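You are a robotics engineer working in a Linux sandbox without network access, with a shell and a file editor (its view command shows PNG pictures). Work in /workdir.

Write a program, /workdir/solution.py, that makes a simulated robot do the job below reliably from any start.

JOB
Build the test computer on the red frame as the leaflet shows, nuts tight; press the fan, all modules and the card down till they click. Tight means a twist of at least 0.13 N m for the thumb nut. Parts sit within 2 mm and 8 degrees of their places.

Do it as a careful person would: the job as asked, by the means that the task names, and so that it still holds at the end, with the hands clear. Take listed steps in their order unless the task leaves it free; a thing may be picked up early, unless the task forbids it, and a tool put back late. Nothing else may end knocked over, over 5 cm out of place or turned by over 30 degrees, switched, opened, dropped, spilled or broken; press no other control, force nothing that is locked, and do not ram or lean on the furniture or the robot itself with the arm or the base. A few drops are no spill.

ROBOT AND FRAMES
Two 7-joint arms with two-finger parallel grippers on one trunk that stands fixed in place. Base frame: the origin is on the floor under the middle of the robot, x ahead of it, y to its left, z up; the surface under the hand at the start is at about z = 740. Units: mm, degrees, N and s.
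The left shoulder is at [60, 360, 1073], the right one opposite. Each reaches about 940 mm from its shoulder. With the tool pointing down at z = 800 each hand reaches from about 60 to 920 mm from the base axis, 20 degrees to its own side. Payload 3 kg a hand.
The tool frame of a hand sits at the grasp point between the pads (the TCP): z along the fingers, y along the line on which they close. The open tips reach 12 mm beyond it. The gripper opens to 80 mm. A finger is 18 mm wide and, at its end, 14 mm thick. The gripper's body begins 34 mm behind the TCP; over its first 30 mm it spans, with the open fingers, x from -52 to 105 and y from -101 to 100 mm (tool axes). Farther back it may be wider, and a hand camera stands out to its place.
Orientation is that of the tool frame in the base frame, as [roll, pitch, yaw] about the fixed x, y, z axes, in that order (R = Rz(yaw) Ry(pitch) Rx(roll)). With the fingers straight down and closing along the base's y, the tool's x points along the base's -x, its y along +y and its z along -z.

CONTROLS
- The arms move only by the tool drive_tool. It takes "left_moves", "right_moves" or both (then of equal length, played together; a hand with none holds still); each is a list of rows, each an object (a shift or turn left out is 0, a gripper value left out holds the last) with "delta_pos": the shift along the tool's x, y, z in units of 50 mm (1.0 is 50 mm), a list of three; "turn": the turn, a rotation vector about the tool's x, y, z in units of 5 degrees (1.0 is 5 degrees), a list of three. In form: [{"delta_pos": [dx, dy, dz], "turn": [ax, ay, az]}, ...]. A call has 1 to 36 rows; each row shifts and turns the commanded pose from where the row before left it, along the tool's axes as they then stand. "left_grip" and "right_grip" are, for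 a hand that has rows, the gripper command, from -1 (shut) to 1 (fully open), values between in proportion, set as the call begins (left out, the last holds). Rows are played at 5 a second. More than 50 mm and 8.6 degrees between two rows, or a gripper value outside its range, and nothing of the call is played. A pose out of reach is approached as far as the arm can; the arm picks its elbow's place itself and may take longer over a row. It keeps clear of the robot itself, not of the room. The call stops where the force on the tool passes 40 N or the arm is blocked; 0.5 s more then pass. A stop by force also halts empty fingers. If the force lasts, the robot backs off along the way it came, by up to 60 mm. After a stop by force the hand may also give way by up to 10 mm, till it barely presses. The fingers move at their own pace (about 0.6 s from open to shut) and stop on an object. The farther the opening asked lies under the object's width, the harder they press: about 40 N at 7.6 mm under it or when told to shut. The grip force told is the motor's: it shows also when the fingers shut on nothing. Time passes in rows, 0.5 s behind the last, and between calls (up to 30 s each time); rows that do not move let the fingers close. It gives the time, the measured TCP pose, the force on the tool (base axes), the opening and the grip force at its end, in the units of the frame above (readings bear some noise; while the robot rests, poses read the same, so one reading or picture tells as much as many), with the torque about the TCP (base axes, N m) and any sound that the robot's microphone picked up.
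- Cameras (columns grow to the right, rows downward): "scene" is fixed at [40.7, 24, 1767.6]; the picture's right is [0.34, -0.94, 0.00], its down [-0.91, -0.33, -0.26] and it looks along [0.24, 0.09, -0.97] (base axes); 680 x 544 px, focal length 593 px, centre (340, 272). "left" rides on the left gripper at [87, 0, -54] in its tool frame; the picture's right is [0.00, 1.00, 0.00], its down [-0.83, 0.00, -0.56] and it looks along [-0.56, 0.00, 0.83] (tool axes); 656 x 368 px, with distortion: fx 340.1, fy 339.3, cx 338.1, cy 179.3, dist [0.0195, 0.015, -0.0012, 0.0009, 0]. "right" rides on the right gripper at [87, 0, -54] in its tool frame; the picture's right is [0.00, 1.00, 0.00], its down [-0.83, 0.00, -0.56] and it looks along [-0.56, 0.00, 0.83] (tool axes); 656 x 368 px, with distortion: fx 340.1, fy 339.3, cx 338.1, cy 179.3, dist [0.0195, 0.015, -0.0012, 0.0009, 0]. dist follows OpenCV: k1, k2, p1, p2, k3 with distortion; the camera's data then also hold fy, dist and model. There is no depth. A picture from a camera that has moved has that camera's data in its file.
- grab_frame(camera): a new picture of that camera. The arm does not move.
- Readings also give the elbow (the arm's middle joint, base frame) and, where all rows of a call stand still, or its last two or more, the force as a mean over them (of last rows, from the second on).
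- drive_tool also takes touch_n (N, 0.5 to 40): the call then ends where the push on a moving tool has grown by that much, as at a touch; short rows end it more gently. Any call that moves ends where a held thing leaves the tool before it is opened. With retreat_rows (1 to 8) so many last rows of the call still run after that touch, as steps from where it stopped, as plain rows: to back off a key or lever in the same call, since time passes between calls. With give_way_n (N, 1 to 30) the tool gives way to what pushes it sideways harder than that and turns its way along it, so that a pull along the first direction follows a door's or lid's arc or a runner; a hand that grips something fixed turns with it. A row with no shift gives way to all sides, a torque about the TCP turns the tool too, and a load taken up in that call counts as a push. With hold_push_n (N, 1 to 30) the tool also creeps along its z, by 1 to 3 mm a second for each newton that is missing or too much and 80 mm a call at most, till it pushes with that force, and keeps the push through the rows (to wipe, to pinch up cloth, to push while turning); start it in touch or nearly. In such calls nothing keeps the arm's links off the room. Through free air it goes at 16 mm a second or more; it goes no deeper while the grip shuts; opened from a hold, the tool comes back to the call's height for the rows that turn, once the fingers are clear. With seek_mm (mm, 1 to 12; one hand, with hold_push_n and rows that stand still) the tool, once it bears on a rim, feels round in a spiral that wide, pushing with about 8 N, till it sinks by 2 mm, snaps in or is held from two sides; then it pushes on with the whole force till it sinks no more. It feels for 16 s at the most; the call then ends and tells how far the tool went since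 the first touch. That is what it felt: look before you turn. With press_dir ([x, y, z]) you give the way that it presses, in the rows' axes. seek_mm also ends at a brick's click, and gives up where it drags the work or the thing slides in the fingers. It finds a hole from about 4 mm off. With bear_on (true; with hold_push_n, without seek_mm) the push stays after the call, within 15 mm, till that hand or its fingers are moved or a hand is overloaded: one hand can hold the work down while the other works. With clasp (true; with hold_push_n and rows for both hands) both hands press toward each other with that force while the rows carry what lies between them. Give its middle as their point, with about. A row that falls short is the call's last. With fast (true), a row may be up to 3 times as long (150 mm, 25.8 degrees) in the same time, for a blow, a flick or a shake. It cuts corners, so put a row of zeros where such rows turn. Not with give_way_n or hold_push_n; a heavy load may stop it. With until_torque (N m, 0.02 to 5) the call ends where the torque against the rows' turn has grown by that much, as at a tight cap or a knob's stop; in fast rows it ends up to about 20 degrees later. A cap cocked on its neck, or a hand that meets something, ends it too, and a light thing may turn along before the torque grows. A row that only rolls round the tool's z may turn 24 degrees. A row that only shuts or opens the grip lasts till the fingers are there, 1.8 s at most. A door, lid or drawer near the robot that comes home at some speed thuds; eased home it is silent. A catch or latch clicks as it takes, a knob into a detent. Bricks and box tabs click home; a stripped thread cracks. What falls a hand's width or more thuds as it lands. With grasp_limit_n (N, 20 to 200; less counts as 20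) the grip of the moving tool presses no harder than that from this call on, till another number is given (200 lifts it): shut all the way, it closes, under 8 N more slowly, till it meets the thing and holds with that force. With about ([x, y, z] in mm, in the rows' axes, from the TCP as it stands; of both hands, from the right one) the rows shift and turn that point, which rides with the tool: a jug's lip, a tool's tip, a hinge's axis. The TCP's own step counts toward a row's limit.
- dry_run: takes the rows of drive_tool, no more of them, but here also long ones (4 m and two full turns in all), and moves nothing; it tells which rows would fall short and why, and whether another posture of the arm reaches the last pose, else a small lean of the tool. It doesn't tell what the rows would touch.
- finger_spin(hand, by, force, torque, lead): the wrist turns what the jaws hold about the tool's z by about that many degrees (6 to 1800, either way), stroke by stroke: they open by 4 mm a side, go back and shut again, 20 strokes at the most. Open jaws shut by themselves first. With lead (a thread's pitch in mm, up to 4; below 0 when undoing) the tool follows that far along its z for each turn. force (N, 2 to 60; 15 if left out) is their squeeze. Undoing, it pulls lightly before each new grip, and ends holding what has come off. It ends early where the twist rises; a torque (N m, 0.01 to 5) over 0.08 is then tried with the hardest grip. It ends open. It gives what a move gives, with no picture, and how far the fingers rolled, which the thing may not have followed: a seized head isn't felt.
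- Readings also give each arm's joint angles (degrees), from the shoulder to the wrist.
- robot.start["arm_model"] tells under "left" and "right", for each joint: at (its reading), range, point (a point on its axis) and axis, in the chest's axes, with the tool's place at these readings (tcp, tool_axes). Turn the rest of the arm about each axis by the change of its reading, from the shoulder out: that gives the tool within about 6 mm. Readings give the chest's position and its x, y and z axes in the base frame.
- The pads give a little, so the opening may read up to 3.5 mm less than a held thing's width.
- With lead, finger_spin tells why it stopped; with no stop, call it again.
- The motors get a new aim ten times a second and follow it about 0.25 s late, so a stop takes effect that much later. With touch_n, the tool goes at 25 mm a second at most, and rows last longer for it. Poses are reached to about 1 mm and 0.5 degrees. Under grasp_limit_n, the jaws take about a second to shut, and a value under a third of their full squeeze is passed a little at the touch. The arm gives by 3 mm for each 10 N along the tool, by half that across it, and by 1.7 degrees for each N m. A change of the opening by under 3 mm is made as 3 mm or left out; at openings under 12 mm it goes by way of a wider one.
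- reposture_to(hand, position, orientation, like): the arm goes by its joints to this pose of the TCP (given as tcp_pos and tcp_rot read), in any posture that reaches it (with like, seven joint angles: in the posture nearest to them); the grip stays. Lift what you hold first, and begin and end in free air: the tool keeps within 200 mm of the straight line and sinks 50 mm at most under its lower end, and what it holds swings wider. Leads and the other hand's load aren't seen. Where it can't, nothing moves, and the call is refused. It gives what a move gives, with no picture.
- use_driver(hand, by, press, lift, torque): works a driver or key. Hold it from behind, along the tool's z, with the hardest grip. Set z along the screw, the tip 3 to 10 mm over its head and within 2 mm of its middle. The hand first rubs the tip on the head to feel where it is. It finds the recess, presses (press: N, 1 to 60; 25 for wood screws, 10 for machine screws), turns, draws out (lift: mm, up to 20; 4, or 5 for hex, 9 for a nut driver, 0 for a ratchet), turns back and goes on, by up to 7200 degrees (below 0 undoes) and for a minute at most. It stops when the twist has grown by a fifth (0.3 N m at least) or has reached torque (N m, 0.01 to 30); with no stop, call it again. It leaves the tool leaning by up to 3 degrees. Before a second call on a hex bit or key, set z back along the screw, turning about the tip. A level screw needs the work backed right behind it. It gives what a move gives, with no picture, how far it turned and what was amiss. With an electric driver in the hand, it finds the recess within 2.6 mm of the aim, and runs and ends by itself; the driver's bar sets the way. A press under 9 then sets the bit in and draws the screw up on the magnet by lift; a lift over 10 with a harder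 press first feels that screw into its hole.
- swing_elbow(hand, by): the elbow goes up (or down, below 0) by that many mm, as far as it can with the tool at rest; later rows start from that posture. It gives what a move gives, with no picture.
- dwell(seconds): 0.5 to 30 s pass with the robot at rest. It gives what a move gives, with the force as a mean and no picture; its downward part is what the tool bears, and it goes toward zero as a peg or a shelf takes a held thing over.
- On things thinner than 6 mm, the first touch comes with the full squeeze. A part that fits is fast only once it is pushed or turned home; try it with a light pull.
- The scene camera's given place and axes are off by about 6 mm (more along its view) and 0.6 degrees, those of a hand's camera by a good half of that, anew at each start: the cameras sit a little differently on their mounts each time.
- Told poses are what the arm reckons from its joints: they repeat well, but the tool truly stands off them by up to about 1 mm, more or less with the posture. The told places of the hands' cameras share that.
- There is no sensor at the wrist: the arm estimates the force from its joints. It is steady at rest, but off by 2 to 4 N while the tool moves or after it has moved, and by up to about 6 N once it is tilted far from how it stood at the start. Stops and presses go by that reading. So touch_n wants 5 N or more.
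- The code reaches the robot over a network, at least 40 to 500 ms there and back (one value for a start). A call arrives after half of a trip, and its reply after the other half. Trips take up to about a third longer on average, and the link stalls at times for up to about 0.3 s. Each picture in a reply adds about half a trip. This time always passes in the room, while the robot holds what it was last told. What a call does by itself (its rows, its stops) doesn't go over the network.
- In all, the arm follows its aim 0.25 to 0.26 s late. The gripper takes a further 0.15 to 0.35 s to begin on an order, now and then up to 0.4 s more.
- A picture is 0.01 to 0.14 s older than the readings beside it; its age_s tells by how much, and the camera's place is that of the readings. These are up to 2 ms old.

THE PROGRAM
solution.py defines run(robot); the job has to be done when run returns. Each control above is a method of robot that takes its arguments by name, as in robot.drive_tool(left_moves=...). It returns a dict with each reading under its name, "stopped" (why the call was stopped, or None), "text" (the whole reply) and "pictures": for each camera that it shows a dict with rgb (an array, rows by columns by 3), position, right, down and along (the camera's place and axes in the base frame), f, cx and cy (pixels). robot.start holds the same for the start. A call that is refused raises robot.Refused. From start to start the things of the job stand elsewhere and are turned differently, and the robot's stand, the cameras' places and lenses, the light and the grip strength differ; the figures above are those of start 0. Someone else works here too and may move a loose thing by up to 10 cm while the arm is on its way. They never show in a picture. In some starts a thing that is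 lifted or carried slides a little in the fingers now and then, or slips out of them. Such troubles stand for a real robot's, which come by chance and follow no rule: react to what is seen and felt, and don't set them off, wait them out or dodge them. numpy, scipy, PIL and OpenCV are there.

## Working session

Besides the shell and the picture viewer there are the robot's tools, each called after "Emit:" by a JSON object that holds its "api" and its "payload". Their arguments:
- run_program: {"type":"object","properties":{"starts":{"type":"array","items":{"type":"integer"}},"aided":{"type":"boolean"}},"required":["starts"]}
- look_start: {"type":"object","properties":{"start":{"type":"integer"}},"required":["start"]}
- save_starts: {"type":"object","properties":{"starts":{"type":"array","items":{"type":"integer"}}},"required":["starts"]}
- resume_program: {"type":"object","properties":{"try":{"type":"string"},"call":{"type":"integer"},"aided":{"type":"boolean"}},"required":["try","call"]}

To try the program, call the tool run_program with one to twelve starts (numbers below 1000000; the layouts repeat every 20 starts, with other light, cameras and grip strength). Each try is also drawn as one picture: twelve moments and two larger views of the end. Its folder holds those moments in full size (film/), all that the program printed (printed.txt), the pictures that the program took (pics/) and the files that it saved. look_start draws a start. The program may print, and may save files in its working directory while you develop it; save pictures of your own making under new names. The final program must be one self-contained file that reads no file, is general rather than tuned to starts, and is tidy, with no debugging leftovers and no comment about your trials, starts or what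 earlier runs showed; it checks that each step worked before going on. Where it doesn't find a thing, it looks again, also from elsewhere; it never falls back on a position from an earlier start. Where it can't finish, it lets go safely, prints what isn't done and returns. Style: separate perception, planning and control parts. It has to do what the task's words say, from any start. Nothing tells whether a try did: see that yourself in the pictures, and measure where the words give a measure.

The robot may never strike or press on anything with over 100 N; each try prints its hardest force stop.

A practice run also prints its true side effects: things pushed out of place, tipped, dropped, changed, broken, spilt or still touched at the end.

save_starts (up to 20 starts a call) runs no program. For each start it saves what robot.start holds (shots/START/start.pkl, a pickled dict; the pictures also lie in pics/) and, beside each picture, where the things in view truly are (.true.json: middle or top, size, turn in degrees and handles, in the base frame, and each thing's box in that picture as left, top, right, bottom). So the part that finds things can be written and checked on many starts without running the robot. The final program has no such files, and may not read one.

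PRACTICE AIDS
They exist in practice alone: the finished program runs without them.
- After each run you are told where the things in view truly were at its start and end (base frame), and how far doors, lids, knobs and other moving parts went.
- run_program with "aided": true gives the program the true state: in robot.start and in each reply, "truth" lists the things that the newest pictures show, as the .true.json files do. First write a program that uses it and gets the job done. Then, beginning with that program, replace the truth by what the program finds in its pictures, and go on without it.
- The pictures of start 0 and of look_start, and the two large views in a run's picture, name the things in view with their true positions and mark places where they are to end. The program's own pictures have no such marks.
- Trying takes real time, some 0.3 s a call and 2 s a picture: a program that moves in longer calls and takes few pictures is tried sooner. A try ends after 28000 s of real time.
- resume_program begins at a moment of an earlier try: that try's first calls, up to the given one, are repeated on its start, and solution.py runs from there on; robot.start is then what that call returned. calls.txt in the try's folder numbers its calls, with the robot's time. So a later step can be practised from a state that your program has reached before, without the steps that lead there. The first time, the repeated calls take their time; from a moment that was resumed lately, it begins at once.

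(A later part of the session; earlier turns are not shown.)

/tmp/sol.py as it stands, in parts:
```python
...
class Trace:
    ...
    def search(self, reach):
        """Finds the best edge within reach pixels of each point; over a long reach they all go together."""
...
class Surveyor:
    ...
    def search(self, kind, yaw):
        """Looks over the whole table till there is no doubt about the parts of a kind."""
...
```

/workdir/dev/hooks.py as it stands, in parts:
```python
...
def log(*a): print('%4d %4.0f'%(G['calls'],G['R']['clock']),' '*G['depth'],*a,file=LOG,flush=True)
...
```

```bash
cd /workdir; cat src/55_planning.py src/25_parts.py; cat dev/fall.py dev/t_fall.py dev/t_show.py
```

```text
# ----------------------------------------------------------------------------
# Planning, second part: room for the hand, and ways through the air
# ----------------------------------------------------------------------------

CARRYING_HEIGHT = FRAME_TOP + 110  # of the lowest point of the hand and its load
HOVER = 50.0


def room(points, obstacles, enough=16.0):
    """The least distance from the points to the obstacles, or enough if there is more."""
    middle = points.mean(0)
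    reach = np.sqrt(((points - middle) ** 2).sum(1).max())
    for body in obstacles:
        low, high = body.shape.bounds + [[-enough], [enough]]
        inward = inverse(body.pose)
        if np.linalg.norm(np.clip(apply(inward, middle), low, high) - apply(inward, middle)) < reach:
            local = apply(inward, points)
            for axis in (2, 1, 0):
                local = local[(local[:, axis] > low[axis]) & (local[:, axis] < high[axis])]
            if len(local):
                enough = min(enough, body.shape.distance(local).min())
    return enough


def hand_room(tool, gap, obstacles):
    """The room that a hand has, with twice as much asked for the palm as for the fingers."""
    return min(room(apply(tool, finger_cloud(round(gap))), obstacles), room(apply(tool, PALM_CLOUD), obstacles) / 2)


def hand_bodies(tool, gap):
    return [Body(PALM, tool), Body(fingers(round(gap)), tool)]


def lean_of(tool):
    return angle_between(tool[:3, 2], -UP)


def aimed(arm, target, distance, pitch, yaw):
    """The tool pose with this pitch and yaw in which an arm's camera looks at a target."""
    tool = turn("z", yaw) @ turn("y", pitch) @ DOWN
    camera = tool @ arm.mount
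    return placed(tool, target - camera[:3, 2] * distance - camera[:3, 3])


class Navigator:
    """Knows where the arms can go."""

    def __init__(self, scene, arms):
        self.scene, self.arms, self.strains = scene, arms, {}
        self.columns = [Body(COLUMN, shift(*arm.kinematics.shoulder)) for arm in arms]

    def cramped(self, arm, tool):
        """Whether the hand would come too near an arm's column, or the wrist too near the other shoulder."""
        wrist = backed(tool, 160)[:3, 3]
        return (any(np.linalg.norm(wrist - other.kinematics.shoulder) < 235 for other in self.arms if other is not arm)
                or room(apply(tool, PALM_CLOUD), self.columns, 1) < -5)

    def strain(self, arm, tool):
        """From 0 for an easy pose of the arm to infinity for one out of reach."""
        if any(np.linalg.norm(difference(tool, pose) * (1, 1, 0.4, 2, 2, 1)) < 30 for pose in arm.barred):
            return np.inf
        key = arm.side, np.round(tool, 2).tobytes()
        if key not in self.strains:
            ease = arm.kinematics.posture(tool)[1]
            far = max(np.linalg.norm((tool[:3, 3] - arm.kinematics.shoulder)[:2]) - 620, 0) / 120
            across = max(max(340 - np.linalg.norm((tool[:3, 3] - other.kinematics.shoulder)[:2]), 0) / 12
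                         for other in self.arms if other is not arm)
            cost = max(16 - ease, 0) * 0.25 + far + across
            self.strains[key] = np.inf if ease < 5 or self.cramped(arm, tool) else cost
        return self.strains[key]

    def viewpoint(self, arm, target, distance, pitch=34, yaw=0):
        """A tool pose from which the hand's camera looks at a target, as near to that pitch and yaw as can be."""
        changes = itertools.product(range(-40, 41, 10), range(-180, 180, 15))
        obstacles = self.scene.obstacles() + ([Body(SURROUNDINGS, self.scene.mat.pose)] if self.scene.mat else [])
        for lean, twist in sorted(changes, key=lambda change: 2 * abs(change[0]) + abs(change[1])):
            tool = aimed(arm, target, distance, pitch + lean, yaw + twist)
            if self.strain(arm, tool) < 3 and room(self.load(arm, tool), obstacles) > 15:
                return tool
        return None

    @staticmethod
    def load(arm, tool):
        """Points of the hand and of what it holds."""
        clouds = [finger_cloud(round(arm.gap)), PALM_CLOUD] + ([arm.held.cloud] if arm.held else [])
        return apply(tool, np.concatenate(clouds))

    def free(self, arm, tools, least):
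        obstacles = self.scene.obstacles()
        obstacles += [body for other in self.arms if other is not arm for body in hand_bodies(other.pose, other.gap)]
        return all(room(self.load(arm, tool), obstacles) > least for tool in tools)

    def clear(self, arm, start, goal):
        """Whether the straight way between two poses is free."""
        return self.free(arm, poses_between(start, goal, int(np.linalg.norm(difference(goal, start)) / 20) + 1)[1:], 6)

    def straight(self, arm, goal):
        """Whether a pose is near enough to be gone to in a straight line."""
        angles = arm.kinematics.posture(goal)[0]
        return angles is not None and np.abs(angles - arm.angles).max() < 30 and self.clear(arm, arm.pose, goal)

    def perch(self, arm, tool):
        """An easy pose at the carrying height, from which the way down to this one is straight and free."""
        height = max(CARRYING_HEIGHT - self.load(arm, tool)[:, 2].min(), 0)
        ways = [unit((tool[:3, 3] - other.kinematics.shoulder) * (1, 1, 0)) for other in self.arms]
        above = raised(tool, height)
        if self.strain(arm, above) < 1:
            return above
        options = [(out, shift(*out * way) @ above) for out in (0, 25, -25, 50, -50, 80, -80) for way in ways]
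        options = [(self.strain(arm, perch) + abs(out) / 60, out, perch) for out, perch in options]
        for cost, out, perch in sorted(options, key=lambda option: option[0]):
            if cost < np.inf and (out == 0 or self.clear(arm, tool, perch)):
                return perch
        return above

    def porch(self, arm, tool):
        """A pose farther from the trunk, where the arm has more room to swing, with a straight way to this one."""
        for out in (150, 100, 50):
            porch = shift(out, 0, 30) @ tool
            if tool[0, 3] < 420 and self.strain(arm, porch) < np.inf and self.clear(arm, tool, porch):
                return porch
        return tool

    def routes(self, arm, goal):
        """Lists of poses by which the arm's joints can swing it to a goal, the shortest first."""
        shoulder = arm.kinematics.shoulder
        stations = [shift(*shoulder) @ turn("z", bearing(point - shoulder)) @ shift(430, 0, -50) @ DOWN
                    for point in (goal[:3, 3], arm.pose[:3, 3])]
        for route in ([goal], [stations[0], goal], [stations[1], goal], [*stations[::-1], goal]):
            angles = [arm.angles] + [arm.kinematics.posture(tool)[0] for tool in route]
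            if all(entry is not None for entry in angles) and self.free(arm, [
                    arm.kinematics.tool_at(between) for first, second in zip(angles, angles[1:])
                    for between in np.linspace(first, second, 16)[1:-1]], 15):
                yield route
# The parts, each in the axes that it has in the finished computer: x toward the drive's
# slot, y toward the memory modules, z up.
CORNERS = [(-1, 1), (1, 1), (-1, -1), (1, -1)]
HOLES = [(78.0 * i, 78.0 * j) for i, j in CORNERS]


def at_corners(half, solid):
    return [piece for i, j in CORNERS for piece in solid(half * i, half * j)]


# The frame's origin lies on its top, in the middle of the four studs.
FRAME = Shape(
    box((-96.65, 152.65), 94.65, (-4.5, 0), "red"),
    at_corners(78, lambda x, y: cylinder(x, y, 2, (0, 10.5), "hole", False) + cylinder(x, y, 1.8, (10.5, 20), "metal")),
    socket(130, 0, 7.4, 53.5, (0, 16), "black"))
SPACER = Shape(cylinder(0, 0, 6, 6, "white"), cylinder(0, 0, 2.1, 6.02, "hole"))
NUT = Shape(cylinder(0, 0, 10, (-5, 5), "gold"), cylinder(0, 0, 5, (-10, -5), "gold"),
            cylinder(0, 0, 2.0, (-10.02, 5.02), "hole"))
BOARD = Shape(
    box(85, 85, (-1.6, 0), "blue"),
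    at_corners(78, lambda x, y: cylinder(x, y, 4.7, (-0.1, 0.02), "ring") + cylinder(x, y, 2.3, (-0.1, 0.04), "hole")),
    box(68, around(64, 3.8), (0, 7.3), "gold"), box(68, around(44, 3.8), (0, 7.3), "gold"),
    box((-85, -63), (6, 32), (0, 26), "metal"), box((-85, -63), (-20, 4), (0, 22), "metal"),
    box((-85, -63), (-41, -23), (0, 28), "metal"),
    box(around(-10, 17), around(-6, 17), (0, 2.4), "white"),
    box((-31, -29), around(-6, 21.2), (0, 5.7), "black"), box((9, 11), around(-6, 21.2), (0, 5.7), "black"),
    [piece for x in ((-29, -22), (2, 9)) for y in ((-27.2, -25.2), (13.2, 15.2))
     for piece in box(x, y, (0, 5.7), "black", False)],
    cylinder(-42, -6, 1.6, (0, 16.5), "gold"), cylinder(22, -6, 1.6, (0, 16.5), "gold"),
    [piece for y in range(-18, 23, 10)
     for piece in cylinder(42, y, 3, (0, 7.2), "black", False) + cylinder(42, y, 2.9, (7.2, 7.4), "metal")],
    box((54, 74), (-8, 12), (0, 0.8), "black"), box((-50, -42), (22, 30), (0, 0.8), "black"),
    box((-55, -45), (-57, -47), (0, 0.8), "black"), box((4, 12), (-52, -44), (0, 0.8), "black"),
    socket(-24, -44, 12.3, 3.8, (0, 7.4), "black"), socket(52, -42, 26, 6.1, (0, 10), "metal"),
    socket(-15, -72, 28, 3.4, (0, 7), "black"))
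PROCESSOR = Shape(box(18.9, 18.9, (0, 1.6), "green"), box(15.7, 15.7, (1.6, 4.7), "metal"))
SINK = Shape(
    box(25, 25, (0, 24), "metal"), box(39, 7, (0, 2.7), "metal"),
    cylinder(-32, 0, 2.3, (-0.02, 2.72), "hole"), cylinder(32, 0, 2.3, (-0.02, 2.72), "hole"),
    at_corners(20, lambda x, y: box(around(x, 4), around(y, 4), (23.5, 24.05), "white")
               + cylinder(x, y, 1.6, (24, 31), "metal", False)))
FAN = Shape(box(25, 25, (0, 15), "black"), cylinder(0, 0, 7.5, (14, 15.02), "white"),
            at_corners(20, lambda x, y: cylinder(x, y, 1.9, (-0.02, 15.02), "hole")))
CELL = Shape([(np.array([[-10, -1.6, 0], [10, 1.6, 20]], float), 1, MATERIAL_NAMES.index("steel"), True)])
MEMORY = Shape(box(63, 2.8, (8, 31.5), "green"), box(66.5, 0.7, (0, 31), "green"), box(66.52, 0.72, (-0.02, 6), "gold"))
DRIVE = Shape(box(3.5, 50, (0, 70), "dark"), box(3.52, 42.5, (22.5, 49), "white"))
POWER = Shape(box(26, 0.8, (17.5, 40), "gold"), box(26, 5, (8, 17.5), "white"), box(23, 3.5, (0, 8), "white"),
              [piece for x in (-16, 0, 16) for piece in box(around(x, 5), 5.4, (22, 34.5), "black")])
CARD = Shape(box(42, 0.9, (7, 52), "red"), box(25, 0.9, (0, 7), "gold"),
             box((-42, -22), 7, (32, 48), "metal"), box(7.8, 2, (20, 35.6), "black"))

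# The work mat with what is fixed on it, in the axes of the frame as that stands on it at first.
MAT = Shape(box((-322, 378), (-190, 120), (-18, -10), "grey"), box(1500, 1500, (-80, -18), "hole", False))
HOLDERS = Shape(
    socket(208, 35, 6.3, 70, (-10, 5), "grey"), socket(254, 35, 6.3, 70, (-10, 5), "grey"),
    socket(310, 40, 6.8, 53.3, (-10, 5), "grey"), socket(353, -10, 4.7, 13.2, (-10, 0.7), "grey"),
    socket(253, -87, 45.3, 4.1, (-10, 6), "grey"), socket(266, -153, 29.2, 8.2, (-10, 5.4), "grey"),
    [piece for x in (-180, -280) for piece in box(around(x, 3), (-38, 82), (-10, -3), "grey", False)],
    box(around(-282, 12), around(-135, 12), (-10, -3), "grey", False), cylinder(367, 110, 6, (-10, -7), "metal", False))
TABLE = np.array([(-520, -238), (438, 220)])  # the part of the table where things may lie
FRAME_TOP = 758.0  # the frame on the mat on the table

# The room beside and behind the work place in which other things may stand, and that round an arm's column.
SURROUNDINGS = Shape(box((440, 900), (-120, 600), (-20, 140), "hole", False),
                     box(900, (190, 600), (-20, 140), "hole", False))
COLUMN = Shape(*[cylinder(0, 0, radius, z, "white") for radius, z in ((104, (-350, -225)), (88, (-225, -75)), (130, 75))])

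# The leaflet leans back behind the mat. Its room is made of strips, each with its foot at a y of its own.
LEAFLET_STRIPS = [(x, x + 60) for x in range(-320, 400, 60)]
LEAFLET_FOOT = 152
LEAFLET_POSE = shift(0, LEAFLET_FOOT, -18) @ turn("x", -36.4)


def leaflet_room(feet):
    return Shape(*[box(x, ((foot - LEAFLET_FOOT) * LEAFLET_POSE[1, 1], 400), (-20, 380), "hole", False)
                   for x, foot in zip(LEAFLET_STRIPS, feet)])
"""a crude rigid-body drop simulation, to get plausible rest poses for testing the planner"""
from t_plan import *
from scipy.ndimage import map_coordinates
H=1.25
class Field:
    def __init__(s,sc,skip=None):
        s.T=sc.mat.pose;s.lo=np.array([-480,-260,-24.]);n=np.ceil((np.array([470,240,110])-s.lo)/H).astype(int);s.n=n
        s.D=np.full(n,4,np.float32);s.D[:]=np.minimum(s.lo[2]+H*np.arange(n[2])+18,4)
        for b in [sc.mat,*sc.bodies]:
            if b is skip: continue
            P=inverse(s.T)@b.pose;S=b.shape
            for i in range(len(S.low)):
                if b is sc.mat and i: continue
                c=apply(P,list(itertools.product(*np.c_[S.low[i],S.high[i]])));a=np.clip(((c.min(0)-4-s.lo)/H).astype(int),0,n);z=np.clip(((c.max(0)+5-s.lo)/H).astype(int),0,n)
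                g=np.stack(np.meshgrid(*[np.arange(a[k],z[k]) for k in range(3)],indexing='ij'),-1)*H+s.lo
                if not g.size: continue
                one=object.__new__(Shape);one.low,one.high,one.axis=S.low[i:i+1].copy(),S.high[i:i+1],S.axis[i:i+1]
                if b is sc.mat or b is sc.holders: one.low[0,2]-=20
                if b is sc.frame and i==0: one.low[0,2]=-30
                d=one.distance(apply(inverse(P),g.reshape(-1,3))).reshape(g.shape[:3]);sl=tuple(slice(a[k],z[k]) for k in range(3));s.D[sl]=np.minimum(s.D[sl],d)
    def at(s,p): return map_coordinates(s.D,((p-s.lo)/H).T,order=1,mode='nearest')
    def near(s,p):
        i=np.clip(((p-s.lo)/H+0.5).astype(int),0,s.n-1);return s.D[i[...,0],i[...,1],i[...,2]]
def fall(F,kind,poses,vel,rng,mu=0.6,T=0.9):
    S=kind.shape;g=rng.uniform(*S.bounds,(20000,3));g=g[S.distance(g)<0];com=g.mean(0);r=g-com;I=np.eye(3)*(r**2).sum(1).mean()-r.T@r/len(r);Ii=np.linalg.inv(I)
    c=S.surface(max(S.radius/11,2.5));c=c[S.distance(c)>-0.3]-com
    P=inverse(F.T)@np.array(poses);R=P[:,:3,:3].copy();x=P[:,:3,3]+R@com;v=np.array(vel)@F.T[:3,:3];B=len(x);w=rng.normal(size=(B,3))*2.5;dt=3e-4
    for it in range(int(T/dt)):
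        rr=c@R.transpose(0,2,1);p=rr+x[:,None];b,j=np.nonzero(F.near(p)<1.0);v[:,2]-=9810*dt
        if len(b):
            q=p[b,j];d=F.at(q);k=d<0;b,j,q,d=b[k],j[k],q[k],d[k]
        if len(b):
            n=unit(np.stack([F.at(q+e)-F.at(q-e) for e in 0.4*np.eye(3)],1));a=rr[b,j];cnt=np.bincount(b,minlength=B)[b];Iw=(R@Ii@R.transpose(0,2,1))[b]
            u=v[b]+np.cross(w[b],a);un=(u*n).sum(1);ut=u-un[:,None]*n;t=unit(ut)
            mass=lambda e:1/(1+(np.cross(a,e)*np.einsum('nij,nj->ni',Iw,np.cross(a,e))).sum(1))
            jn=np.maximum(mass(n)*(0.35*(-un)+60*np.minimum(-d,1.5)),0)/cnt;jt=np.minimum(mu*jn,0.7*mass(t)*np.linalg.norm(ut,axis=1)/cnt)
            J=jn[:,None]*n-jt[:,None]*t;np.add.at(v,b,J);np.add.at(w,b,np.einsum('nij,nj->ni',Iw,np.cross(a,J)))
            touching=np.bincount(b,minlength=B)>0;w[touching]*=1-dt*(8 if kind.round or kind is CELLS else 2)
        x+=v*dt;R=Rotation.from_rotvec(w*dt).as_matrix()@R
    P[:,:3,:3]=R;P[:,:3,3]=x-R@com;return F.T@P
RUNS=['055_start410','055_start418','055_start415','055_start413','055_start404','055_start408']
def setup(run,i):
    _,_,sc,_,_=load(f'{run}/state{i:02d}');st=pickle.load(open(f'/workdir/runs/{run}/start.pkl','rb'))
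    arms=[A(s,st) for s in ('right','left')];return sc,Planner(Navigator(sc,arms))
def make(a):
    run,i=a;rng=np.random.default_rng(i);step=STEPS[i]
    if not os.path.exists(f'/workdir/runs/{run}/state{i:02d}.pk'): return []
    sc,pl=setup(run,i);ps=[p for p in sc.loose if p.kind is step.kind]
    if not ps: return []
    part=ps[0];F=Field(sc,part);poses,vel=[],[];seat=sc.seat(step)
    for _ in range(8):
        f=np.clip(rng.uniform(-0.3,1.15),0,1);p=nudged(part.pose,difference(seat,part.pose)*(f,f,0,0,0,0));p=placed(turn('z',rng.normal()*12*(f>0))@p,p[:3,3]+np.r_[rng.normal(size=2)*(1+20*np.sin(f*np.pi)),0])
        q=Part(step.kind,p);h=CARRYING_HEIGHT-q.cloud[:,2].min();poses.append(raised(p,h*(1 if 0<f<1 else rng.uniform(0.6,1))));vel.append(unit(seat[:3,3]-part.pose[:3,3])*(1,1,0)*250*np.sin(f*np.pi))
    return [(run,i,sc.loose.index(part),p) for p in fall(F,step.kind,poses,vel,rng)]
if __name__=='__main__':
    from multiprocessing import Pool
    out=sum(Pool(2).map(make,[(r,i) for i in (2,4,7,9,10,11,12,13,14,15,16,17) for r in RUNS],1),[]);pickle.dump(out,open('/tmp/falls.pkl','wb'))
    for i in sorted({o[1] for o in out}): print(STEPS[i].kind.name,sorted(int(Part(STEPS[i].kind,o[3]).tilt) for o in out if o[1]==i))
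"""t_fall.py [step numbers] : plans for the fallen parts; results in /tmp/fallres.pkl"""
from fall import *
def follow(pl,sc,part,step):
    s=''
    for _ in range(5):
        P=pl.plan(part,step)
        if P.cost==np.inf and hasattr(sol,'Freer'):
            r=more(pl,sc,part,step)
            if r: s+=r;continue
        if P.cost==np.inf: return s+'X'
        if P.meeting is not None: return s+'H'
        if P.rest is None: return s+'D'
        s+='s';part.pose=settled(Part(part.kind,P.rest),sc)
    return s+'X'
def job(a):
    n,(run,i,k,pose)=a;sc,pl=setup(run,i);part=sc.loose[k];old=part.pose;part.pose=pose;t=time.time()
    if part.kind.round: level(part,sc)
    if part.kind is CELLS: part.pose=spun_like(part,old)
    elif not part.kind.round and part.kind is not DRIVES: part.pose=named_as_before(part,old,[])
    p=apply(inverse(sc.mat.pose),part.middle);tilt=part.tilt
    return n,i,follow(pl,sc,part,STEPS[i]),time.time()-t,p,tilt
if os.path.exists('/workdir/dev/t_more.py'): exec(open('/workdir/dev/t_more.py').read())
if __name__=='__main__':
    from multiprocessing import Pool
    import collections
    cv2.setNumThreads(1);L=list(enumerate(pickle.load(open('/tmp/falls.pkl','rb'))));args=[a for a in sys.argv[1:] if a!='failed']
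    res=pickle.load(open('/tmp/fallres.pkl','rb')) if os.path.exists('/tmp/fallres.pkl') else {}
    if args: L=[l for l in L if str(l[1][1]) in args]
    if 'failed' in sys.argv: L=[l for l in L if res[l[0]][2][-1]=='X' or set(res[l[0]][2])-set('sHD')]
    for r in Pool(2).imap_unordered(job,L): res[r[0]]=r
    pickle.dump(res,open('/tmp/fallres.pkl','wb'))
    for i in sorted({l[1][1] for l in L}):
        R=[r for r in res.values() if r[1]==i];print(i,STEPS[i].kind.name,dict(collections.Counter(r[2] for r in R)),'fail %d/%d'%(sum(r[2][-1]=='X' for r in R),len(R)),'t max %.0f'%max(r[3] for r in R))
"""t_show.py steps... | n=1,2,3 : draws failing falls"""
from fall import *
def render(sc,part,extra=(),size=(236,190),span=None):
    span=span or 55+1.0*part.shape.radius;M=sc.mat.pose[:3,:3];d=M@unit([0.25,0.5,-1]);eye=part.middle-d*1500;r=unit(np.cross(d,UP));dn=np.cross(d,r)
    u,v=np.meshgrid(np.linspace(-1,1,size[0])*span/1500,np.linspace(-1,1,size[1])*span/1500*size[1]/size[0]);rays=(d+u[...,None]*r+v[...,None]*dn).reshape(-1,3)
    bodies=[part,*extra,sc.mat,*[b for b in sc.bodies if b is not part]];t,w=first_hit(bodies,eye,rays);w=w.astype(int)
    col=dict(black=(60,60,60),dark=(70,70,80),grey=(130,130,130),metal=(200,200,200),steel=(210,210,210),white=(240,240,240),lit=(255,255,255),hole=(190,160,110),red=(200,70,60),blue=(60,90,170),green=(60,170,90),gold=(220,180,50),ring=(220,180,50))
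    im=np.array([col[n] for n in MATERIAL_NAMES],float)[w[:,3]]*np.array([.62,.78,1,.7])[w[:,2]][:,None];im[w[:,0]==0]=im[w[:,0]==0]*0.65+np.array([90,0,90])*1.0
    return im.reshape(size[1],size[0],3).clip(0,255).astype('uint8')
if __name__=='__main__':
    L=pickle.load(open('/tmp/falls.pkl','rb'));res=pickle.load(open('/tmp/fallres.pkl','rb'));ims=[]
    for n,r in sorted(res.items()):
        if str(r[1]) in sys.argv[1:] and r[2][-1]=='X':
            run,i,k,pose=L[n];sc,pl=setup(run,i);p=sc.loose[k];p.pose=pose;ims.append((render(sc,p),'%d s%d t%d sl%d %s'%(n,i,p.tilt,p.slope,r[2])))
    print(len(ims));save(ims[:48] if len(ims)<=48 else [ims[int(i)] for i in np.linspace(0,len(ims)-1,48)],8)
```

```bash
cd /workdir; cat src/75_fitting.py; cat dev/t_slide.py
```

```text
# ----------------------------------------------------------------------------
# Control, fourth part: putting a held part in its seat and making it fast
# ----------------------------------------------------------------------------

HUNT = [(0, 0), (0, 0.9), (0, -0.9), (1.3, 0), (-1.3, 0)]  # where to aim beside a seat, try by try
PITCH = 0.7  # of the studs' thread
TWIST = 0.22  # N m, well over what counts as tight
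STROKE = 288
OVER_NUT = 12.5  # the height of the TCP at which the turning fingertips pass over the sockets
IN_GRIP = {CARDS: (20, 27, 34)}  # the card tips in its slot once it is let go, so it is pressed harder while held


class Fitter:
    def __init__(self, handler, surveyor):
        self.handler, self.surveyor = handler, surveyor
        self.pilot, self.planner, self.scene = handler.pilot, handler.planner, handler.scene
        self.arm = self.placed = None  # a part that is in its seat but not yet checked, and who put it there
        self.fast = False

    def preview(self, arm, grip, step):
        """Looks at the frame with the empty hand, from where that will hold the board, which hides the frame."""
        shots = []
        for height in (130, 60):
            self.pilot.go(arm, raised(self.scene.seat(step) @ grip.pose, height), WIDEST)
            shots.append(arm.look())
            if not refit_base(self.scene.frame, shots, self.scene):
                raise Astray("the frame is not where it was")

    def put(self, arm, step):
        """Brings the held part into its seat, and tells whether that could be done as it is held."""
        cost, alike = self.planner.seating(arm, arm.grip, step, arm.pose, slack=12)
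        if cost == np.inf or not self.enter(arm, step, alike):
            return False
        if step.fastening == "click":
            self.push_home(arm, step.kind, self.scene.seat(step), self.plumb(arm, step, alike),
                           IN_GRIP.get(step.kind, (20,)))
        elif not step.fastening and self.left_to_go(arm, step) > 1.5:
            arm.bear(25, self.plumb(arm, step, alike))
        height = {"screw": self.left_to_go(arm, step), "click": 0 if arm.clicked else 2.8, None: 0}[step.fastening]
        self.arm, self.fast = arm, arm.clicked or not step.fastening
        self.placed = Part(step.kind, raised(self.scene.seat(step) @ alike, height))
        self.scene.built.append(self.placed)
        for part in self.scene.caught_in(Part(BOARDS, arm.home)) if step.kind is BOARDS else ():
            part.pose, part.shots = self.placed.pose @ inverse(arm.home) @ part.pose, []
            self.scene.dragged.add(part.kind)
        return True

    def goal(self, arm, step, alike, height=0.0):
        return raised(self.scene.seat(step) @ alike @ arm.grip.pose, height)

    def plumb(self, arm, step, alike):
        """A pose somewhat deeper than the seat: straight under the hand, or for a thin part upright in its slot."""
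        goal = self.goal(arm, step, alike, -6 if step.kind.thin else -2)
        return goal if step.kind.thin else placed(goal, (*arm.pose[:2, 3], goal[2, 3]))

    @staticmethod
    def push_home(arm, kind, seat, plumb, forces):
        """Presses with one force after the other, rocking a thin part, till it clicks; leaves it upright."""
        for force in forces:
            arm.rock(force, plumb, [seat[:3, 1], seat[:3, 0]][:1 if arm.held else 2] if kind.thin else [])
        if arm.clicked and kind.thin:
            for _ in range(3):
                arm.lean(plumb, np.clip(0.3 * (min(forces) - arm.reading("force")[2]), -2, 2))
        arm.relieve(plumb)

    def left_to_go(self, arm, step):
        """How high the held part stands over its seat."""
        middle = step.kind.shape.bounds.mean(0)
        return float(apply(arm.pose @ arm.held.pose, middle)[2] - apply(self.scene.seat(step), middle)[2])

    def sight(self, arm, step, shots):
        """Looks at the held part and at what it is to go on."""
        shots = [*shots, self.handler.watch(arm)]
        base = self.scene.base(step)
        if step.kind is not BOARDS and not refit_base(self.scene.landmark if step.base else base, shots, self.scene):
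            raise Astray("the computer is not where it was")
        if step.base is SINKS:
            fit(base, shots, np.array([0.5, 0.5, 0.1, 0.1, 0.1, 1.0]), self.scene.bodies, (4, 2))
        return shots

    def entered(self, arm, step, goal):
        """Whether the part is in the mouth of its seat; the card's slot is so snug that the card stops right there."""
        depth = -1.0 if step.kind is CARDS else 1.5 if step.fastening == "click" else 2.4
        deep = self.left_to_go(arm, step) < max(step.mouth - depth, 1.7)
        return arm.clicked or deep and np.linalg.norm(difference(goal, arm.pose)[3:]) < 3

    def enter(self, arm, step, alike):
        """Brings the part into the mouth of its seat, feeling round for it where it meets a rim."""
        self.pilot.go(arm, self.goal(arm, step, alike, step.mouth + 45))
        shots = self.sight(arm, step, [])
        for x, y in HUNT:
            if not arm.firm or self.planner.strain(arm, self.goal(arm, step, alike)) == np.inf:
                break
            arm.move(self.goal(arm, step, alike, step.mouth + 5), stride=20, touch_n=20)
            self.sight(arm, step, shots)
            if not arm.firm:
                break
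            goal, shots = self.goal(arm, step, alike, step.mouth + 3), []
            arm.settle(shift(*x * unit(np.cross(goal[:3, 1], -UP)) + y * goal[:3, 1]) @ goal)
            arm.touch_down(self.left_to_go(arm, step) + (-0.5 if step.kind is CELLS else 5), 14)  # a cell would roll
            if not self.entered(arm, step, goal) and self.left_to_go(arm, step) < step.mouth - 0.3:
                ways = [goal[:3, 1]] if step.kind.thin else []
                arm.rock(20 if ways else 24, placed(goal, (*goal[:2, 3], arm.pose[2, 3] - 3)), ways)
            if not self.entered(arm, step, goal) and not step.kind.thin:
                arm.relieve()
                arm.drive([{}] * 3, hold_push_n=12, seek_mm=3, press_dir=(-UP @ arm.pose[:3, :3]).tolist())
            if self.entered(arm, step, goal):
                return True
            arm.relieve()
            arm.move(placed(goal, (*arm.pose[:2, 3], goal[2, 3] + 4)), stride=5)
        arm.move(raised(arm.pose, 30))
        return False

    def secure(self, step):
        """Makes the placed part fast, lets it go and checks it: by the click, by the twist, or else by eye."""
        arm, part = self.arm, self.placed
        if not self.fast:
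            self.fast = self.screw(arm, step) if step.fastening == "screw" else self.press(arm, part)
        self.release(arm)
        if not self.fast:
            raise Trouble(f"the {step.kind.name} does not get fast")
        part.pose = placed(part.pose, (*part.pose[:2, 3], self.scene.seat(step)[2, 3])) if step.fastening else part.pose
        if not step.fastening:
            self.inspect(arm, part)
        self.placed = None

    def release(self, arm):
        """Takes the load off the placed part, lets it go, and draws the hand up."""
        if arm.pose[2, 3] < self.placed.cloud[:, 2].max() + 25:
            arm.relieve()
        if arm.held:
            roomy = hand_room(arm.pose, arm.grip.release, self.scene.obstacles(self.placed)) > 0.3
            arm.let_go(arm.grip.release if roomy else arm.pinch.width + 2.2)
        if arm.pose[2, 3] < self.placed.cloud[:, 2].max() + 25:
            arm.move(raised(arm.pose, 15), stride=5, touch_n=25)
            arm.move(raised(arm.pose, 35))

    def inspect(self, arm, part, tips=()):
        """Looks whether the placed part is in its seat, also from farther off and from the side; returns it as seen."""
        seen, shots = seated(part, arm.look(), self.scene, tips), []
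        for view in ((130 + part.shape.radius, 34, 0), (130 + part.shape.radius, 10, 70 * arm.inward)):
            if seen is None:
                shots += self.surveyor.views(arm, (part.middle, *view))
                seen = seated(part, shots[-1], self.scene, tips) if shots else None
        if seen is None:
            take_back(part, shots, self.scene)
            self.placed = None
            raise Lost("does not sit in its seat", part)
        return seen

    def regrip(self, arm, part):
        """Takes hold of the placed part again, over its middle."""
        plan = self.planner.regrip(arm, part)
        if plan.grip is None:
            raise Trouble(f"the {part.kind.name} cannot be held in its seat")
        self.pilot.go(arm, backed(part.pose @ plan.grip.pose, HOVER), plan.opening)
        self.inspect(arm, part)
        self.pilot.go(arm, backed(part.pose @ plan.grip.pose, HOVER), plan.opening)
        self.handler.close_on(arm, part, plan.grip)

    def press(self, arm, part):
        """Presses a part with the shut fingertips till it clicks: in the middle, and a thin one also near its ends."""
        self.release(arm)
        self.pilot.go(arm, raised(self.planner.pressing(arm, part), 35), 0)
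        seen = self.inspect(arm, part, (8, -8) if part.kind is CARDS else ())
        middle, along = self.planner.pressing(arm, part), part.pose[:3, 0]
        tipped_by = seen.pose[:3, 2] @ along * part.shape.bounds[1, 2] * (seen.tilt > 4)
        for spot in (0, 0.65, -0.65, 0) if part.kind.thin else (0, 0):
            goal = shift(*spot * part.shape.bounds[1, 0] * along) @ middle
            over, tipped_by = shift(*tipped_by * along) @ goal, 0
            self.pilot.go(arm, raised(over, 13), 0)
            arm.settle(raised(over, 11), 0.5)
            arm.touch_down(19, 10)
            self.push_home(arm, part.kind, part.pose, raised(goal, -10), (26,) if spot else (28, 35))
            if not arm.clicked and not part.kind.thin:
                arm.drive(arm.rows_to(raised(arm.pose, -17), 2.0) + [{}])
                arm.relieve(goal)
            if arm.clicked:
                return True
            arm.move(raised(arm.pose, 14), stride=5)
        return False

    def screw(self, arm, step):
        """Runs the nut down its stud in long strokes of the wrist, then tightens it; tells whether it is tight."""
        if not arm.held:
            self.regrip(arm, self.placed)
        nut, width = apply(arm.pose @ arm.held.pose, (0, 0, 0)), arm.pinch.width
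        strokes = 7 if self.left_to_go(arm, step) > 3 else 0

        def upright():
            return frame_from(arm.pose[:3, 1], -UP, (*nut[:2], self.placed.pose[2, 3] + OVER_NUT))

        def roll(angle):
            count = int(abs(angle) / 24.01) + 1
            return [{"turn": [0, 0, angle / count / 5]}] * count

        arm.relieve()
        arm.let_go(width + 5.5)
        for _ in range(strokes):
            if not arm.drive([{}] + arm.rows_to(upright()) + roll(arm.roll_to_middle - STROKE / 2), gap=width + 5.5):
                return False
            arm.settle(upright(), 0.6)
            if not arm.drive([{}, {}] + roll(STROKE), gap=width - 3, until_torque=0.35):
                break
            self.placed.pose = raised(self.placed.pose, -PITCH * STROKE / 360)
        arm.drive([{}] + arm.rows_to(upright()) + roll(arm.roll_to_middle), gap=width + 5.5)
        for _ in range(3):
            reply = arm.call("finger_spin", hand=arm.side, by=1080, lead=PITCH, torque=TWIST)
            if "torque asked" in str(reply["stopped"]) + reply["text"]:
                return True
        return False
from tools import *
S=pickle.load(open('/tmp/heldset.pkl','rb'));K={k.name:k for k in KIT}
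def job(a):
    name,i=a;n,s,p=S[name][i];rng=np.random.default_rng(i);r=[]
    fit_=Part(K[name],p);fit(fit_,[s],np.array([1.2, 0.3, 0.6, 0.5, 2.5, 0.5]),reaches=(3,2));p=fit_.pose
    for j in range(3):
        m=shift(rng.normal()*2,0,-rng.uniform(0,6))@shift(z=6)@turn('y',rng.normal()*7)@shift(z=-6) if j else np.eye(4)
        h=Part(K[name],m@p);t=time.time();refit_held(h,s);d=difference(h.pose,p)
        if os.environ.get('V') and np.abs(h.cloud-fit_.cloud).max()>1.2: print(n,j,d[[0,2,4]],'%.2f true %.2f'%(seen_in(s,h,[]),seen_in(s,fit_,[])),'prior',difference(m@p,p)[[0,2,4]],flush=True)
        r.append((j>0,np.abs(h.cloud-fit_.cloud).max(),seen_in(s,h,[]),time.time()-t))
    return name,r
if __name__=='__main__':
    from multiprocessing import Pool
    import collections;cv2.setNumThreads(1);R=collections.defaultdict(list)
    for name,r in Pool(2).imap(job,[(k,i) for k in S if len(sys.argv)<2 or any(a in k for a in sys.argv[1:]) for i in range(len(S[k]))][::1]): R[name]+=r
    for k,r in R.items():
        r=np.array(r);a=r[r[:,0]==0];b=r[r[:,0]==1]
        print('%-14s still: %d/%d bad, score %.2f | slid: ok %d, 1.2-3mm %d, >3mm %d of %d; %.1fs'%(k,(a[:,1]>1.2).sum(),len(a),a[:,2].mean(),(b[:,1]<1.2).sum(),((b[:,1]>=1.2)&(b[:,1]<3)).sum(),(b[:,1]>=3).sum(),len(b),b[:,3].mean()),np.sort(b[b[:,1]>=1.2,2]))
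```

```bash
cd /workdir; cat dev/hooks.py | head -90; cat dev/mk dev/py dev/seg.sh
```

```text
# ---- dev hooks (not in the final program) ----
import pickle,time,traceback,os
from PIL import Image
LOG=open('log.txt','w');G=dict(calls=0,n=0,t0=time.time(),depth=0)
np.set_printoptions(precision=1,suppress=True,linewidth=200)
def log(*a): print('%4d %4.0f'%(G['calls'],G['R']['clock']),' '*G['depth'],*a,file=LOG,flush=True)
NAMES={'nylon spacer':SPACERS,'thumb nut':NUTS,'blue main board':BOARDS,'processor':PROCESSORS,'alloy heat sink':SINKS,'test drive':DRIVES,'clock cell':CELLS,'cooler fan':FANS,'green memory module':MEMORIES,'power module':POWERS,'network card':CARDS}
def truth(part):
    t=[x for x in G['R'].get('truth') or [] if NAMES.get(x['name']) is getattr(part,'kind',0)]
    if not t: return ''
    t=min(t,key=lambda x:np.linalg.norm(np.array(x['centre'])-part.middle));return 'TRUE%s t%s y%s'%(np.array(t['centre'])-part.middle,t['tilt'],t['yaw'])
def draw(shot,bodies,others=(),zoom=(480,320),pad=25):
    T=[Trace(shot,b,list(others)+list(bodies)+shot.riders) for b in bodies]
    px=np.concatenate([shot.project(apply(t.body.pose,t.local)) for t in T])
    if len(px): lo=np.maximum(px.min(0)-pad,0).astype(int);hi=np.minimum(px.max(0)+pad,shot.size).astype(int)
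    else: lo,hi=np.zeros(2,int),shot.size
    zoom=min(zoom[0]/(hi-lo)[0],zoom[1]/(hi-lo)[1])
    im=(np.clip(shot.raw*shot.lens.balance,0,1)**0.75*255).astype('uint8')[lo[1]:hi[1],lo[0]:hi[0]]
    im=cv2.resize(im,None,fx=zoom,fy=zoom,interpolation=cv2.INTER_CUBIC)
    for t in T:
        if not len(t.local): continue
        t.search(2);e=t.errors()[0];p=(shot.project(apply(t.body.pose,t.local))-lo+0.5)*zoom-0.5
        for q,ee,w,wo in zip(p,e,t.weight,t.worth):
            cv2.circle(im,(int(round(q[0])),int(round(q[1]))),1,(0,255,0) if abs(ee)<1 and w>0.3*wo else (255,0,255),-1 if wo>0.5 else 1)
    return im
def show(tag,shot,bodies,others=(),**k):
    Image.fromarray(draw(shot,bodies,others,**k)).save('d%04d_%s.jpg'%(G['calls'],tag.replace(' ','')),quality=88)
def nm(b): return b.kind.name.split()[-1] if hasattr(b,'kind') else 'frame'
class Count:
    def __init__(s,r,start): s.r=r;s.start=start;s.Refused=r.Refused
    def __getattr__(s,n):
        def f(**k):
            G['calls']+=1
            try: r=getattr(s.r,n)(**k)
            except s.r.Refused as e: log('REFUSED',n,str(e)[:150],np.array(G['R'].get(k.get('hand','right')+'_joint angles')).round(),np.array(k.get('like',[])).round(),np.array(k.get('position',[])).round());raise
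            ex=[l for l in r['text'].split('\n') if not l.startswith(('clock','left_','right_','chest','left joints','right joints','truth','stops so far')) and 'by as much as was asked' not in l and n!='grab_frame']
            G['R'].update(r)
            if ex: log('!',n,[l[:130] for l in ex])
            return r
        return f
def around_(owner,name):
    def deco(h):
        f=owner[name] if isinstance(owner,dict) else getattr(owner,name)
        static=not isinstance(owner,dict) and isinstance(owner.__dict__[name],staticmethod)
        w=lambda *a,**k:h(f,*a,**k)
        if isinstance(owner,dict): owner[name]=w
        else: setattr(owner,name,staticmethod(w) if static else w)
    return deco
GL=globals()
@around_(GL,'calibrate')
def _(f,lens,shots,level):
    r=f(lens,shots,level);log('calib %.2f %.2f'%r,difference(lens.offset,np.eye(4)),level.pose[:3,3],'%.2f'%bearing(level.pose[:3,0]),len(shots));return r
@around_(GL,'take_stock')
def _(f,shots,scene,held,wanted=None):
    dump('stock%04d'%G['calls'],(shots,scene,held));old=list(scene.loose);f(shots,scene,held,wanted)
    log('stock -',[nm(p) for p in old if p not in scene.loose],'+',' '.join('%s(%d,%d t%d s%d)'%(nm(p),*p.middle[:2],p.tilt,p.score*100) for p in scene.loose if p not in old),'n',len(scene.loose)+len(scene.built)+len(held))
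@around_(GL,'relocate')
def _(f,part,shot,scene,anew=True):
    if DUMP: dump('reloc%04d'%G['calls'],(part,shot,scene,anew))
    p=part.pose;r=f(part,shot,scene,anew);log('reloc' if part.pose is not p else 'reloc HIDDEN',nm(part),'%.2f'%seen_in(shot,part,scene.bodies),difference(part.pose,p),'t%d'%part.tilt,truth(part));show('r_'+nm(part),shot,[part],scene.bodies);return r
@around_(GL,'refit_held')
def _(f,held,shot):
    if DUMP: dump('held%04d'%G['calls'],(held,shot))
    p=held.pose;r=f(held,shot);h=shot;log('held %.2f'%seen_in(h,held,[]),difference(held.pose,p),held.pose[:3,3],'ends %s'%ends_show(held,h) if edge_on(held) else '',[t['tilt'] for t in G['R'].get('truth') or [] if 'cell' in t['name']] if held.kind is CELLS else '');show('h_'+nm(held),h,[held]);return r
@around_(GL,'seek_held')
def _(f,held,shot,gain):
    if DUMP: dump('seek%04d'%G['calls'],(held,shot))
    p=held.pose;f(held,shot,gain);log('SEEK %.2f'%seen_in(shot,held,[]),gain,difference(held.pose,p))
    if gain==0: show('x_'+nm(held),shot,[held],pad=60)
@around_(Handler,'examine')
def _(f,s,arm):
    log('EXAMINE firm',arm.firm);r=f(s,arm);log('examined',r,arm.firm,arm.examined);return r
@around_(GL,'refit_base')
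def _(f,base,shots,scene):
    if DUMP: dump('base%04d'%G['calls'],(base,shots,scene))
    p=base.pose;r=f(base,shots,scene);d=difference(base.pose,p);log('base',nm(base),'%.2f'%seen_in(shots[-1],base,scene.bodies),d[[0,1,2,5]],'total',difference(scene.frame.pose,scene.mat.pose)[[0,1,2,5]]);show('b_'+nm(base),shots[-1],[base],scene.bodies,zoom=(800,450));return r
@around_(GL,'seated')
def _(f,part,shot,scene,tips=()):
    if DUMP: dump('seat%04d'%G['calls'],(part,shot,scene))
    r=f(part,shot,scene,tips);p=Part(part.kind,(r or part).pose);o=[b for b in scene.bodies if b is not part];s=fit(p,[shot],np.array([0.8,0.8,2.5,2,2,2]),o,(6,4,2));log('sits',r is not None,'%.2f'%s,p.middle-part.middle,'t%.1f'%p.tilt,truth(part));show('s_'+nm(p),shot,[p],o);return r
@around_(Handler,'take')
def _(f,s,part,plan):
    t=part.pose@plan.grip.pose;log('take',nm(part),part.middle,'t%d'%part.tilt,plan.arm.side,'cost %.1f lean %d open %d'%(plan.cost,lean_of(t),plan.opening),'rest'*(plan.rest is not None),'handover'*(plan.meeting is not None));return f(s,part,plan)
@around_(Handler,'close_on')
def _(f,s,arm,part,grip):
    try: return f(s,arm,part,grip)
    finally: log('closed gap',G.get('shut'),difference(arm.pose,part.pose@grip.pose)[:3],'F',arm.reading('force'))
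def off(s,arm,step,p):
    q=p@arm.held.pose;m=step.kind.shape.bounds.mean(0)*(1,1,0);d=min((difference(q@shift(*m),s.scene.seat(step)@a@shift(*m)) for a in step.kind.alike),key=lambda d:np.linalg.norm(d[3:]))
    return '(%.1f %.1f|%.1f %.1f %.2f)'%tuple(d[[0,1,3,4,5]])
#!/bin/bash
# mk [SCREW=0] [LAST=4] [SKIP=5,6] [RESUME=runs/x/stateNN.pk] [DUMP=0] [EXTRA=file]: builds solution.py with the dev hooks
cd /workdir; SCREW=1;LAST=99;SKIP=;RESUME=;DUMP=1;EXTRA=
for a in "$@"; do eval "$a"; done
[ -n "$RESUME" ] && RESUME=$(realpath $RESUME)
echo "SCREW=$SCREW;LAST=$LAST;SKIP=[$SKIP];RESUME='$RESUME';DUMP=$DUMP" > /tmp/flags.py
dev/build.sh solution.py /tmp/flags.py dev/hooks.py $EXTRA; python3 -m pyflakes solution.py 2>/dev/null | grep -i undefined; python3 -c "import ast;ast.parse(open('solution.py').read())"
#!/bin/bash
PYTHONPATH=/workdir/dev:$PYTHONPATH exec python3 "$@"
seg () 
{ 
    awk -v a=$2 -v b=$3 '$1>=a && $1<=b' $(ls -d runs/*_start$1 | tail -1)/log.txt | sed -E 's/^ *([0-9]+) +[0-9]+ +/\1 /; s/; the commanded pose is now.*//' | cut -c1-${4:-170}
}
```

```bash
cd /workdir; cat > /tmp/st.py <<'E'
import glob,re,collections
N=collections.Counter();D=collections.defaultdict(list);S=collections.defaultdict(list)
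for f in sorted(glob.glob('runs/0[45]*/log.txt')):
    run=f.split('/')[1]
    if int(run[:3])<40: continue
    kind=None
    for l in open(f):
        m=re.search(r'take (\w+) \[',l)
        if m: kind=m.group(1);
        if 'closed gap' in l: N[kind]+=1
        if 'left the tool' in l: D[kind].append(run.replace('_start',':')+'@'+l.split()[0])
        m=re.search(r'held (\d\.\d+) \[([^\]]*)\]',l)
        if m:
            v=[float(x) for x in m.group(2).split()]
            if v[2]>2.2: S[kind].append(round(v[2],1))
for k in N: print(k,N[k],'drops',len(D[k]),D[k][:12],'slides',S[k])
E
python3 /tmp/st.py; ls -d runs/05[0-5]* | sed 's/runs.//' | tr '\n' ' '
```

```text
spacer 234 drops 2 ['044:210@76', '055:410@89'] slides []
board 57 drops 6 ['044:210@192', '044:210@210', '044:210@229', '044:214@145', '044:214@167', '045:225@222'] slides [3.4, 3.4]
module 90 drops 6 ['053:304@666', '053:304@680', '055:410@606', '055:415@660', '055:418@494', '056:413@30'] slides []
card 75 drops 1 ['053:304@844'] slides []
processor 64 drops 7 ['044:225@407', '053:305@439', '053:305@509', '053:305@576', '053:305@712', '053:305@803', '053:305@857'] slides [3.4, 3.7]
nut 170 drops 4 ['044:214@308', '053:301@253', '053:304@348', '055:404@301'] slides [2.8]
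cell 36 drops 0 [] slides []
sink 33 drops 0 [] slides []
fan 31 drops 1 ['053:317@511'] slides [5.9]
drive 25 drops 0 [] slides []
050_start219 051_start225 052_start225 053_start300 053_start301 053_start302 053_start303 053_start304 053_start305 053_start306 053_start307 053_start309 053_start311 053_start315 053_start317 054_start302 054_start305 054_start325 054_start345 055_start402 055_start404 055_start405 055_start408 055_start410 055_start412 055_start413 055_start414 055_start415 055_start416 055_start418 055_start419 
```

```bash
cd /workdir; cat > /tmp/st.py <<'E'
import glob,re,collections
for f in sorted(glob.glob('runs/05[3-6]*/log.txt')):
    run=f.split('/')[1];out=[]
    kind=None;t0=0;n=0
    for l in open(f):
        m=re.search(r'take (\w+) \[',l)
        if m: kind=m.group(1);
        if 'closed gap' in l: t0=int(l.split()[1]);n+=1
        if 'left the tool' in l: out.append('DROP %s#%d +%ds'%(kind,n,int(l.split()[1])-t0))
        m=re.search(r'held (\d\.\d+) \[([^\]]*)\]',l)
        if m:
            v=[float(x) for x in m.group(2).split()]
            if abs(v[2])>1.4 or abs(v[0])>2.5 or abs(v[4])>5: out.append('%s#%d(%.1f,%.1f,%.0f°)'%(kind,n,v[0],v[2],v[4]))
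    print(run,n,' '.join(out))
E
python3 /tmp/st.py
```

```text
053_start300 19 board#5(0.4,3.4,2°)
053_start301 21 board#5(-0.4,3.4,2°) DROP nut#8 +2s
053_start302 4 
053_start303 21 processor#10(-0.0,-2.3,10°) processor#10(1.5,3.4,-2°) sink#13(-0.0,0.7,-11°)
053_start304 25 DROP nut#10 +3s sink#14(0.6,1.2,-21°) sink#14(-2.6,0.8,-9°) sink#14(-13.5,-7.0,-28°) sink#14(-11.2,-7.4,-4°) DROP module#18 +2s DROP module#19 +1s DROP card#22 +10s
053_start305 23 DROP processor#12 +357s DROP processor#13 +264s DROP processor#15 +143s DROP processor#19 +80s DROP processor#20 +363s DROP processor#21 +162s
053_start306 21 
053_start307 25 
053_start309 22 
053_start311 21 
053_start315 22 
053_start317 24 DROP fan#16 +5s
054_start302 6 
054_start305 7 
054_start325 7 
054_start345 7 
055_start402 21 card#18(2.2,-1.9,-2°) card#19(5.7,-5.9,12°)
055_start404 22 DROP nut#10 +2s
055_start405 23 spacer#4(0.6,-1.5,1°)
055_start408 21 spacer#1(1.2,-1.7,1°) spacer#2(0.9,-1.8,-0°) spacer#3(1.4,-1.9,0°)
055_start410 19 spacer#2(0.7,-1.6,-0°) DROP spacer#3 +6s DROP module#19 +7s
055_start412 19 
055_start413 18 spacer#4(1.9,-2.1,-0°) nut#9(2.0,-2.2,0°) processor#10(-1.7,3.7,-6°)
055_start414 6 
055_start415 21 processor#12(2.2,0.7,8°) DROP module#21 +6s
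055_start416 3 
055_start418 15 fan#13(-0.3,5.9,0°) DROP module#14 +4s
055_start419 20 spacer#2(1.2,-1.5,-0°) nut#7(-0.4,2.8,0°)
056_start410 0 
056_start413 1 DROP module#1 +4s
```

```bash
cd /workdir; cp -r src /tmp/src_055; cat dev/sub.py; cat src/10_geometry.py | sed -n 1,98p
```

```text
def sub(p,a,b,n=1):
    p=p if p.startswith('/') else __import__('glob').glob('/workdir/src/'+p+'*')[0] if p[0].isdigit() else '/workdir/'+p
    s=open(p).read();assert a in s,(p,a);open(p,'w').write(s.replace(a,b) if n==0 else s.replace(a,b,n))
def cut(p,a,b,new):
    p=p if p.startswith('/') else __import__('glob').glob('/workdir/src/'+p+'*')[0] if p[0].isdigit() else '/workdir/'+p
    s=open(p).read();i=s.index(a);j=s.index(b,i) if b else len(s);open(p,'w').write(s[:i]+new+s[j:])
# ----------------------------------------------------------------------------
# Geometry: poses are 4 x 4 matrices, lengths are mm, angles degrees
# ----------------------------------------------------------------------------

UP = np.array([0.0, 0.0, 1.0])


def unit(v):
    v = np.asarray(v, float)
    return v / np.maximum(np.linalg.norm(v, axis=-1, keepdims=True), 1e-9)


def shift(x=0.0, y=0.0, z=0.0):
    pose = np.eye(4)
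    pose[:3, 3] = x, y, z
    return pose


def turn(axis, angle=1.0):
    """A turn about 'x', 'y' or 'z', or by a rotation vector."""
    if isinstance(axis, str):
        axis = np.eye(3)["xyz".index(axis)]
    pose = np.eye(4)
    pose[:3, :3] = Rotation.from_rotvec(np.asarray(axis, float) * angle, degrees=True).as_matrix()
    return pose


def placed(pose, point):
    """The same orientation at another place."""
    pose = pose.copy()
    pose[:3, 3] = point
    return pose


def raised(pose, height):
    return shift(z=height) @ pose


def backed(tool, distance):
    """A tool pose drawn back along its fingers."""
    return tool @ shift(z=-distance)


def inverse(pose):
    return placed(placed(pose, 0).T, -pose[:3, :3].T @ pose[:3, 3])


def apply(pose, points):
    return np.asarray(points, float) @ pose[:3, :3].T + pose[:3, 3]


def rotation_vector(pose):
    return Rotation.from_matrix(pose[:3, :3]).as_rotvec(degrees=True)


def nudged(pose, step):
    """Shifted by step[:3] and turned about its own origin by step[3:], both in outer axes."""
    return placed(turn(step[3:]) @ pose, pose[:3, 3] + step[:3])


def difference(a, b):
    """The step that nudges pose b to pose a."""
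    return np.r_[a[:3, 3] - b[:3, 3], rotation_vector(a @ inverse(b))]


def poses_between(a, b, count):
    """Poses along the straight way from a to b, both included."""
    step = difference(b, a)
    return [nudged(a, step * i / count) for i in range(count + 1)]


def angle_between(a, b):
    return float(np.degrees(np.arccos(np.clip(unit(a) @ unit(b), -1, 1))))


def bearing(v):
    return float(np.degrees(np.arctan2(v[1], v[0])))


def wrapped(angle, period=360.0):
    return (angle + period / 2) % period - period / 2


def frame_from(y_axis, z_axis, point):
    """A pose with this z axis, and its y axis as near to y_axis as can be."""
    z = unit(z_axis)
    x = unit(np.cross(y_axis, z))
    pose = shift(*point)
    pose[:3, :3] = np.c_[x, np.cross(z, x), z]
    return pose


def aligning(a, b):
    """The smallest turn that brings direction a to direction b."""
    return turn(unit(np.cross(a, b)), angle_between(a, b))


DOWN = turn("y", 180)
```

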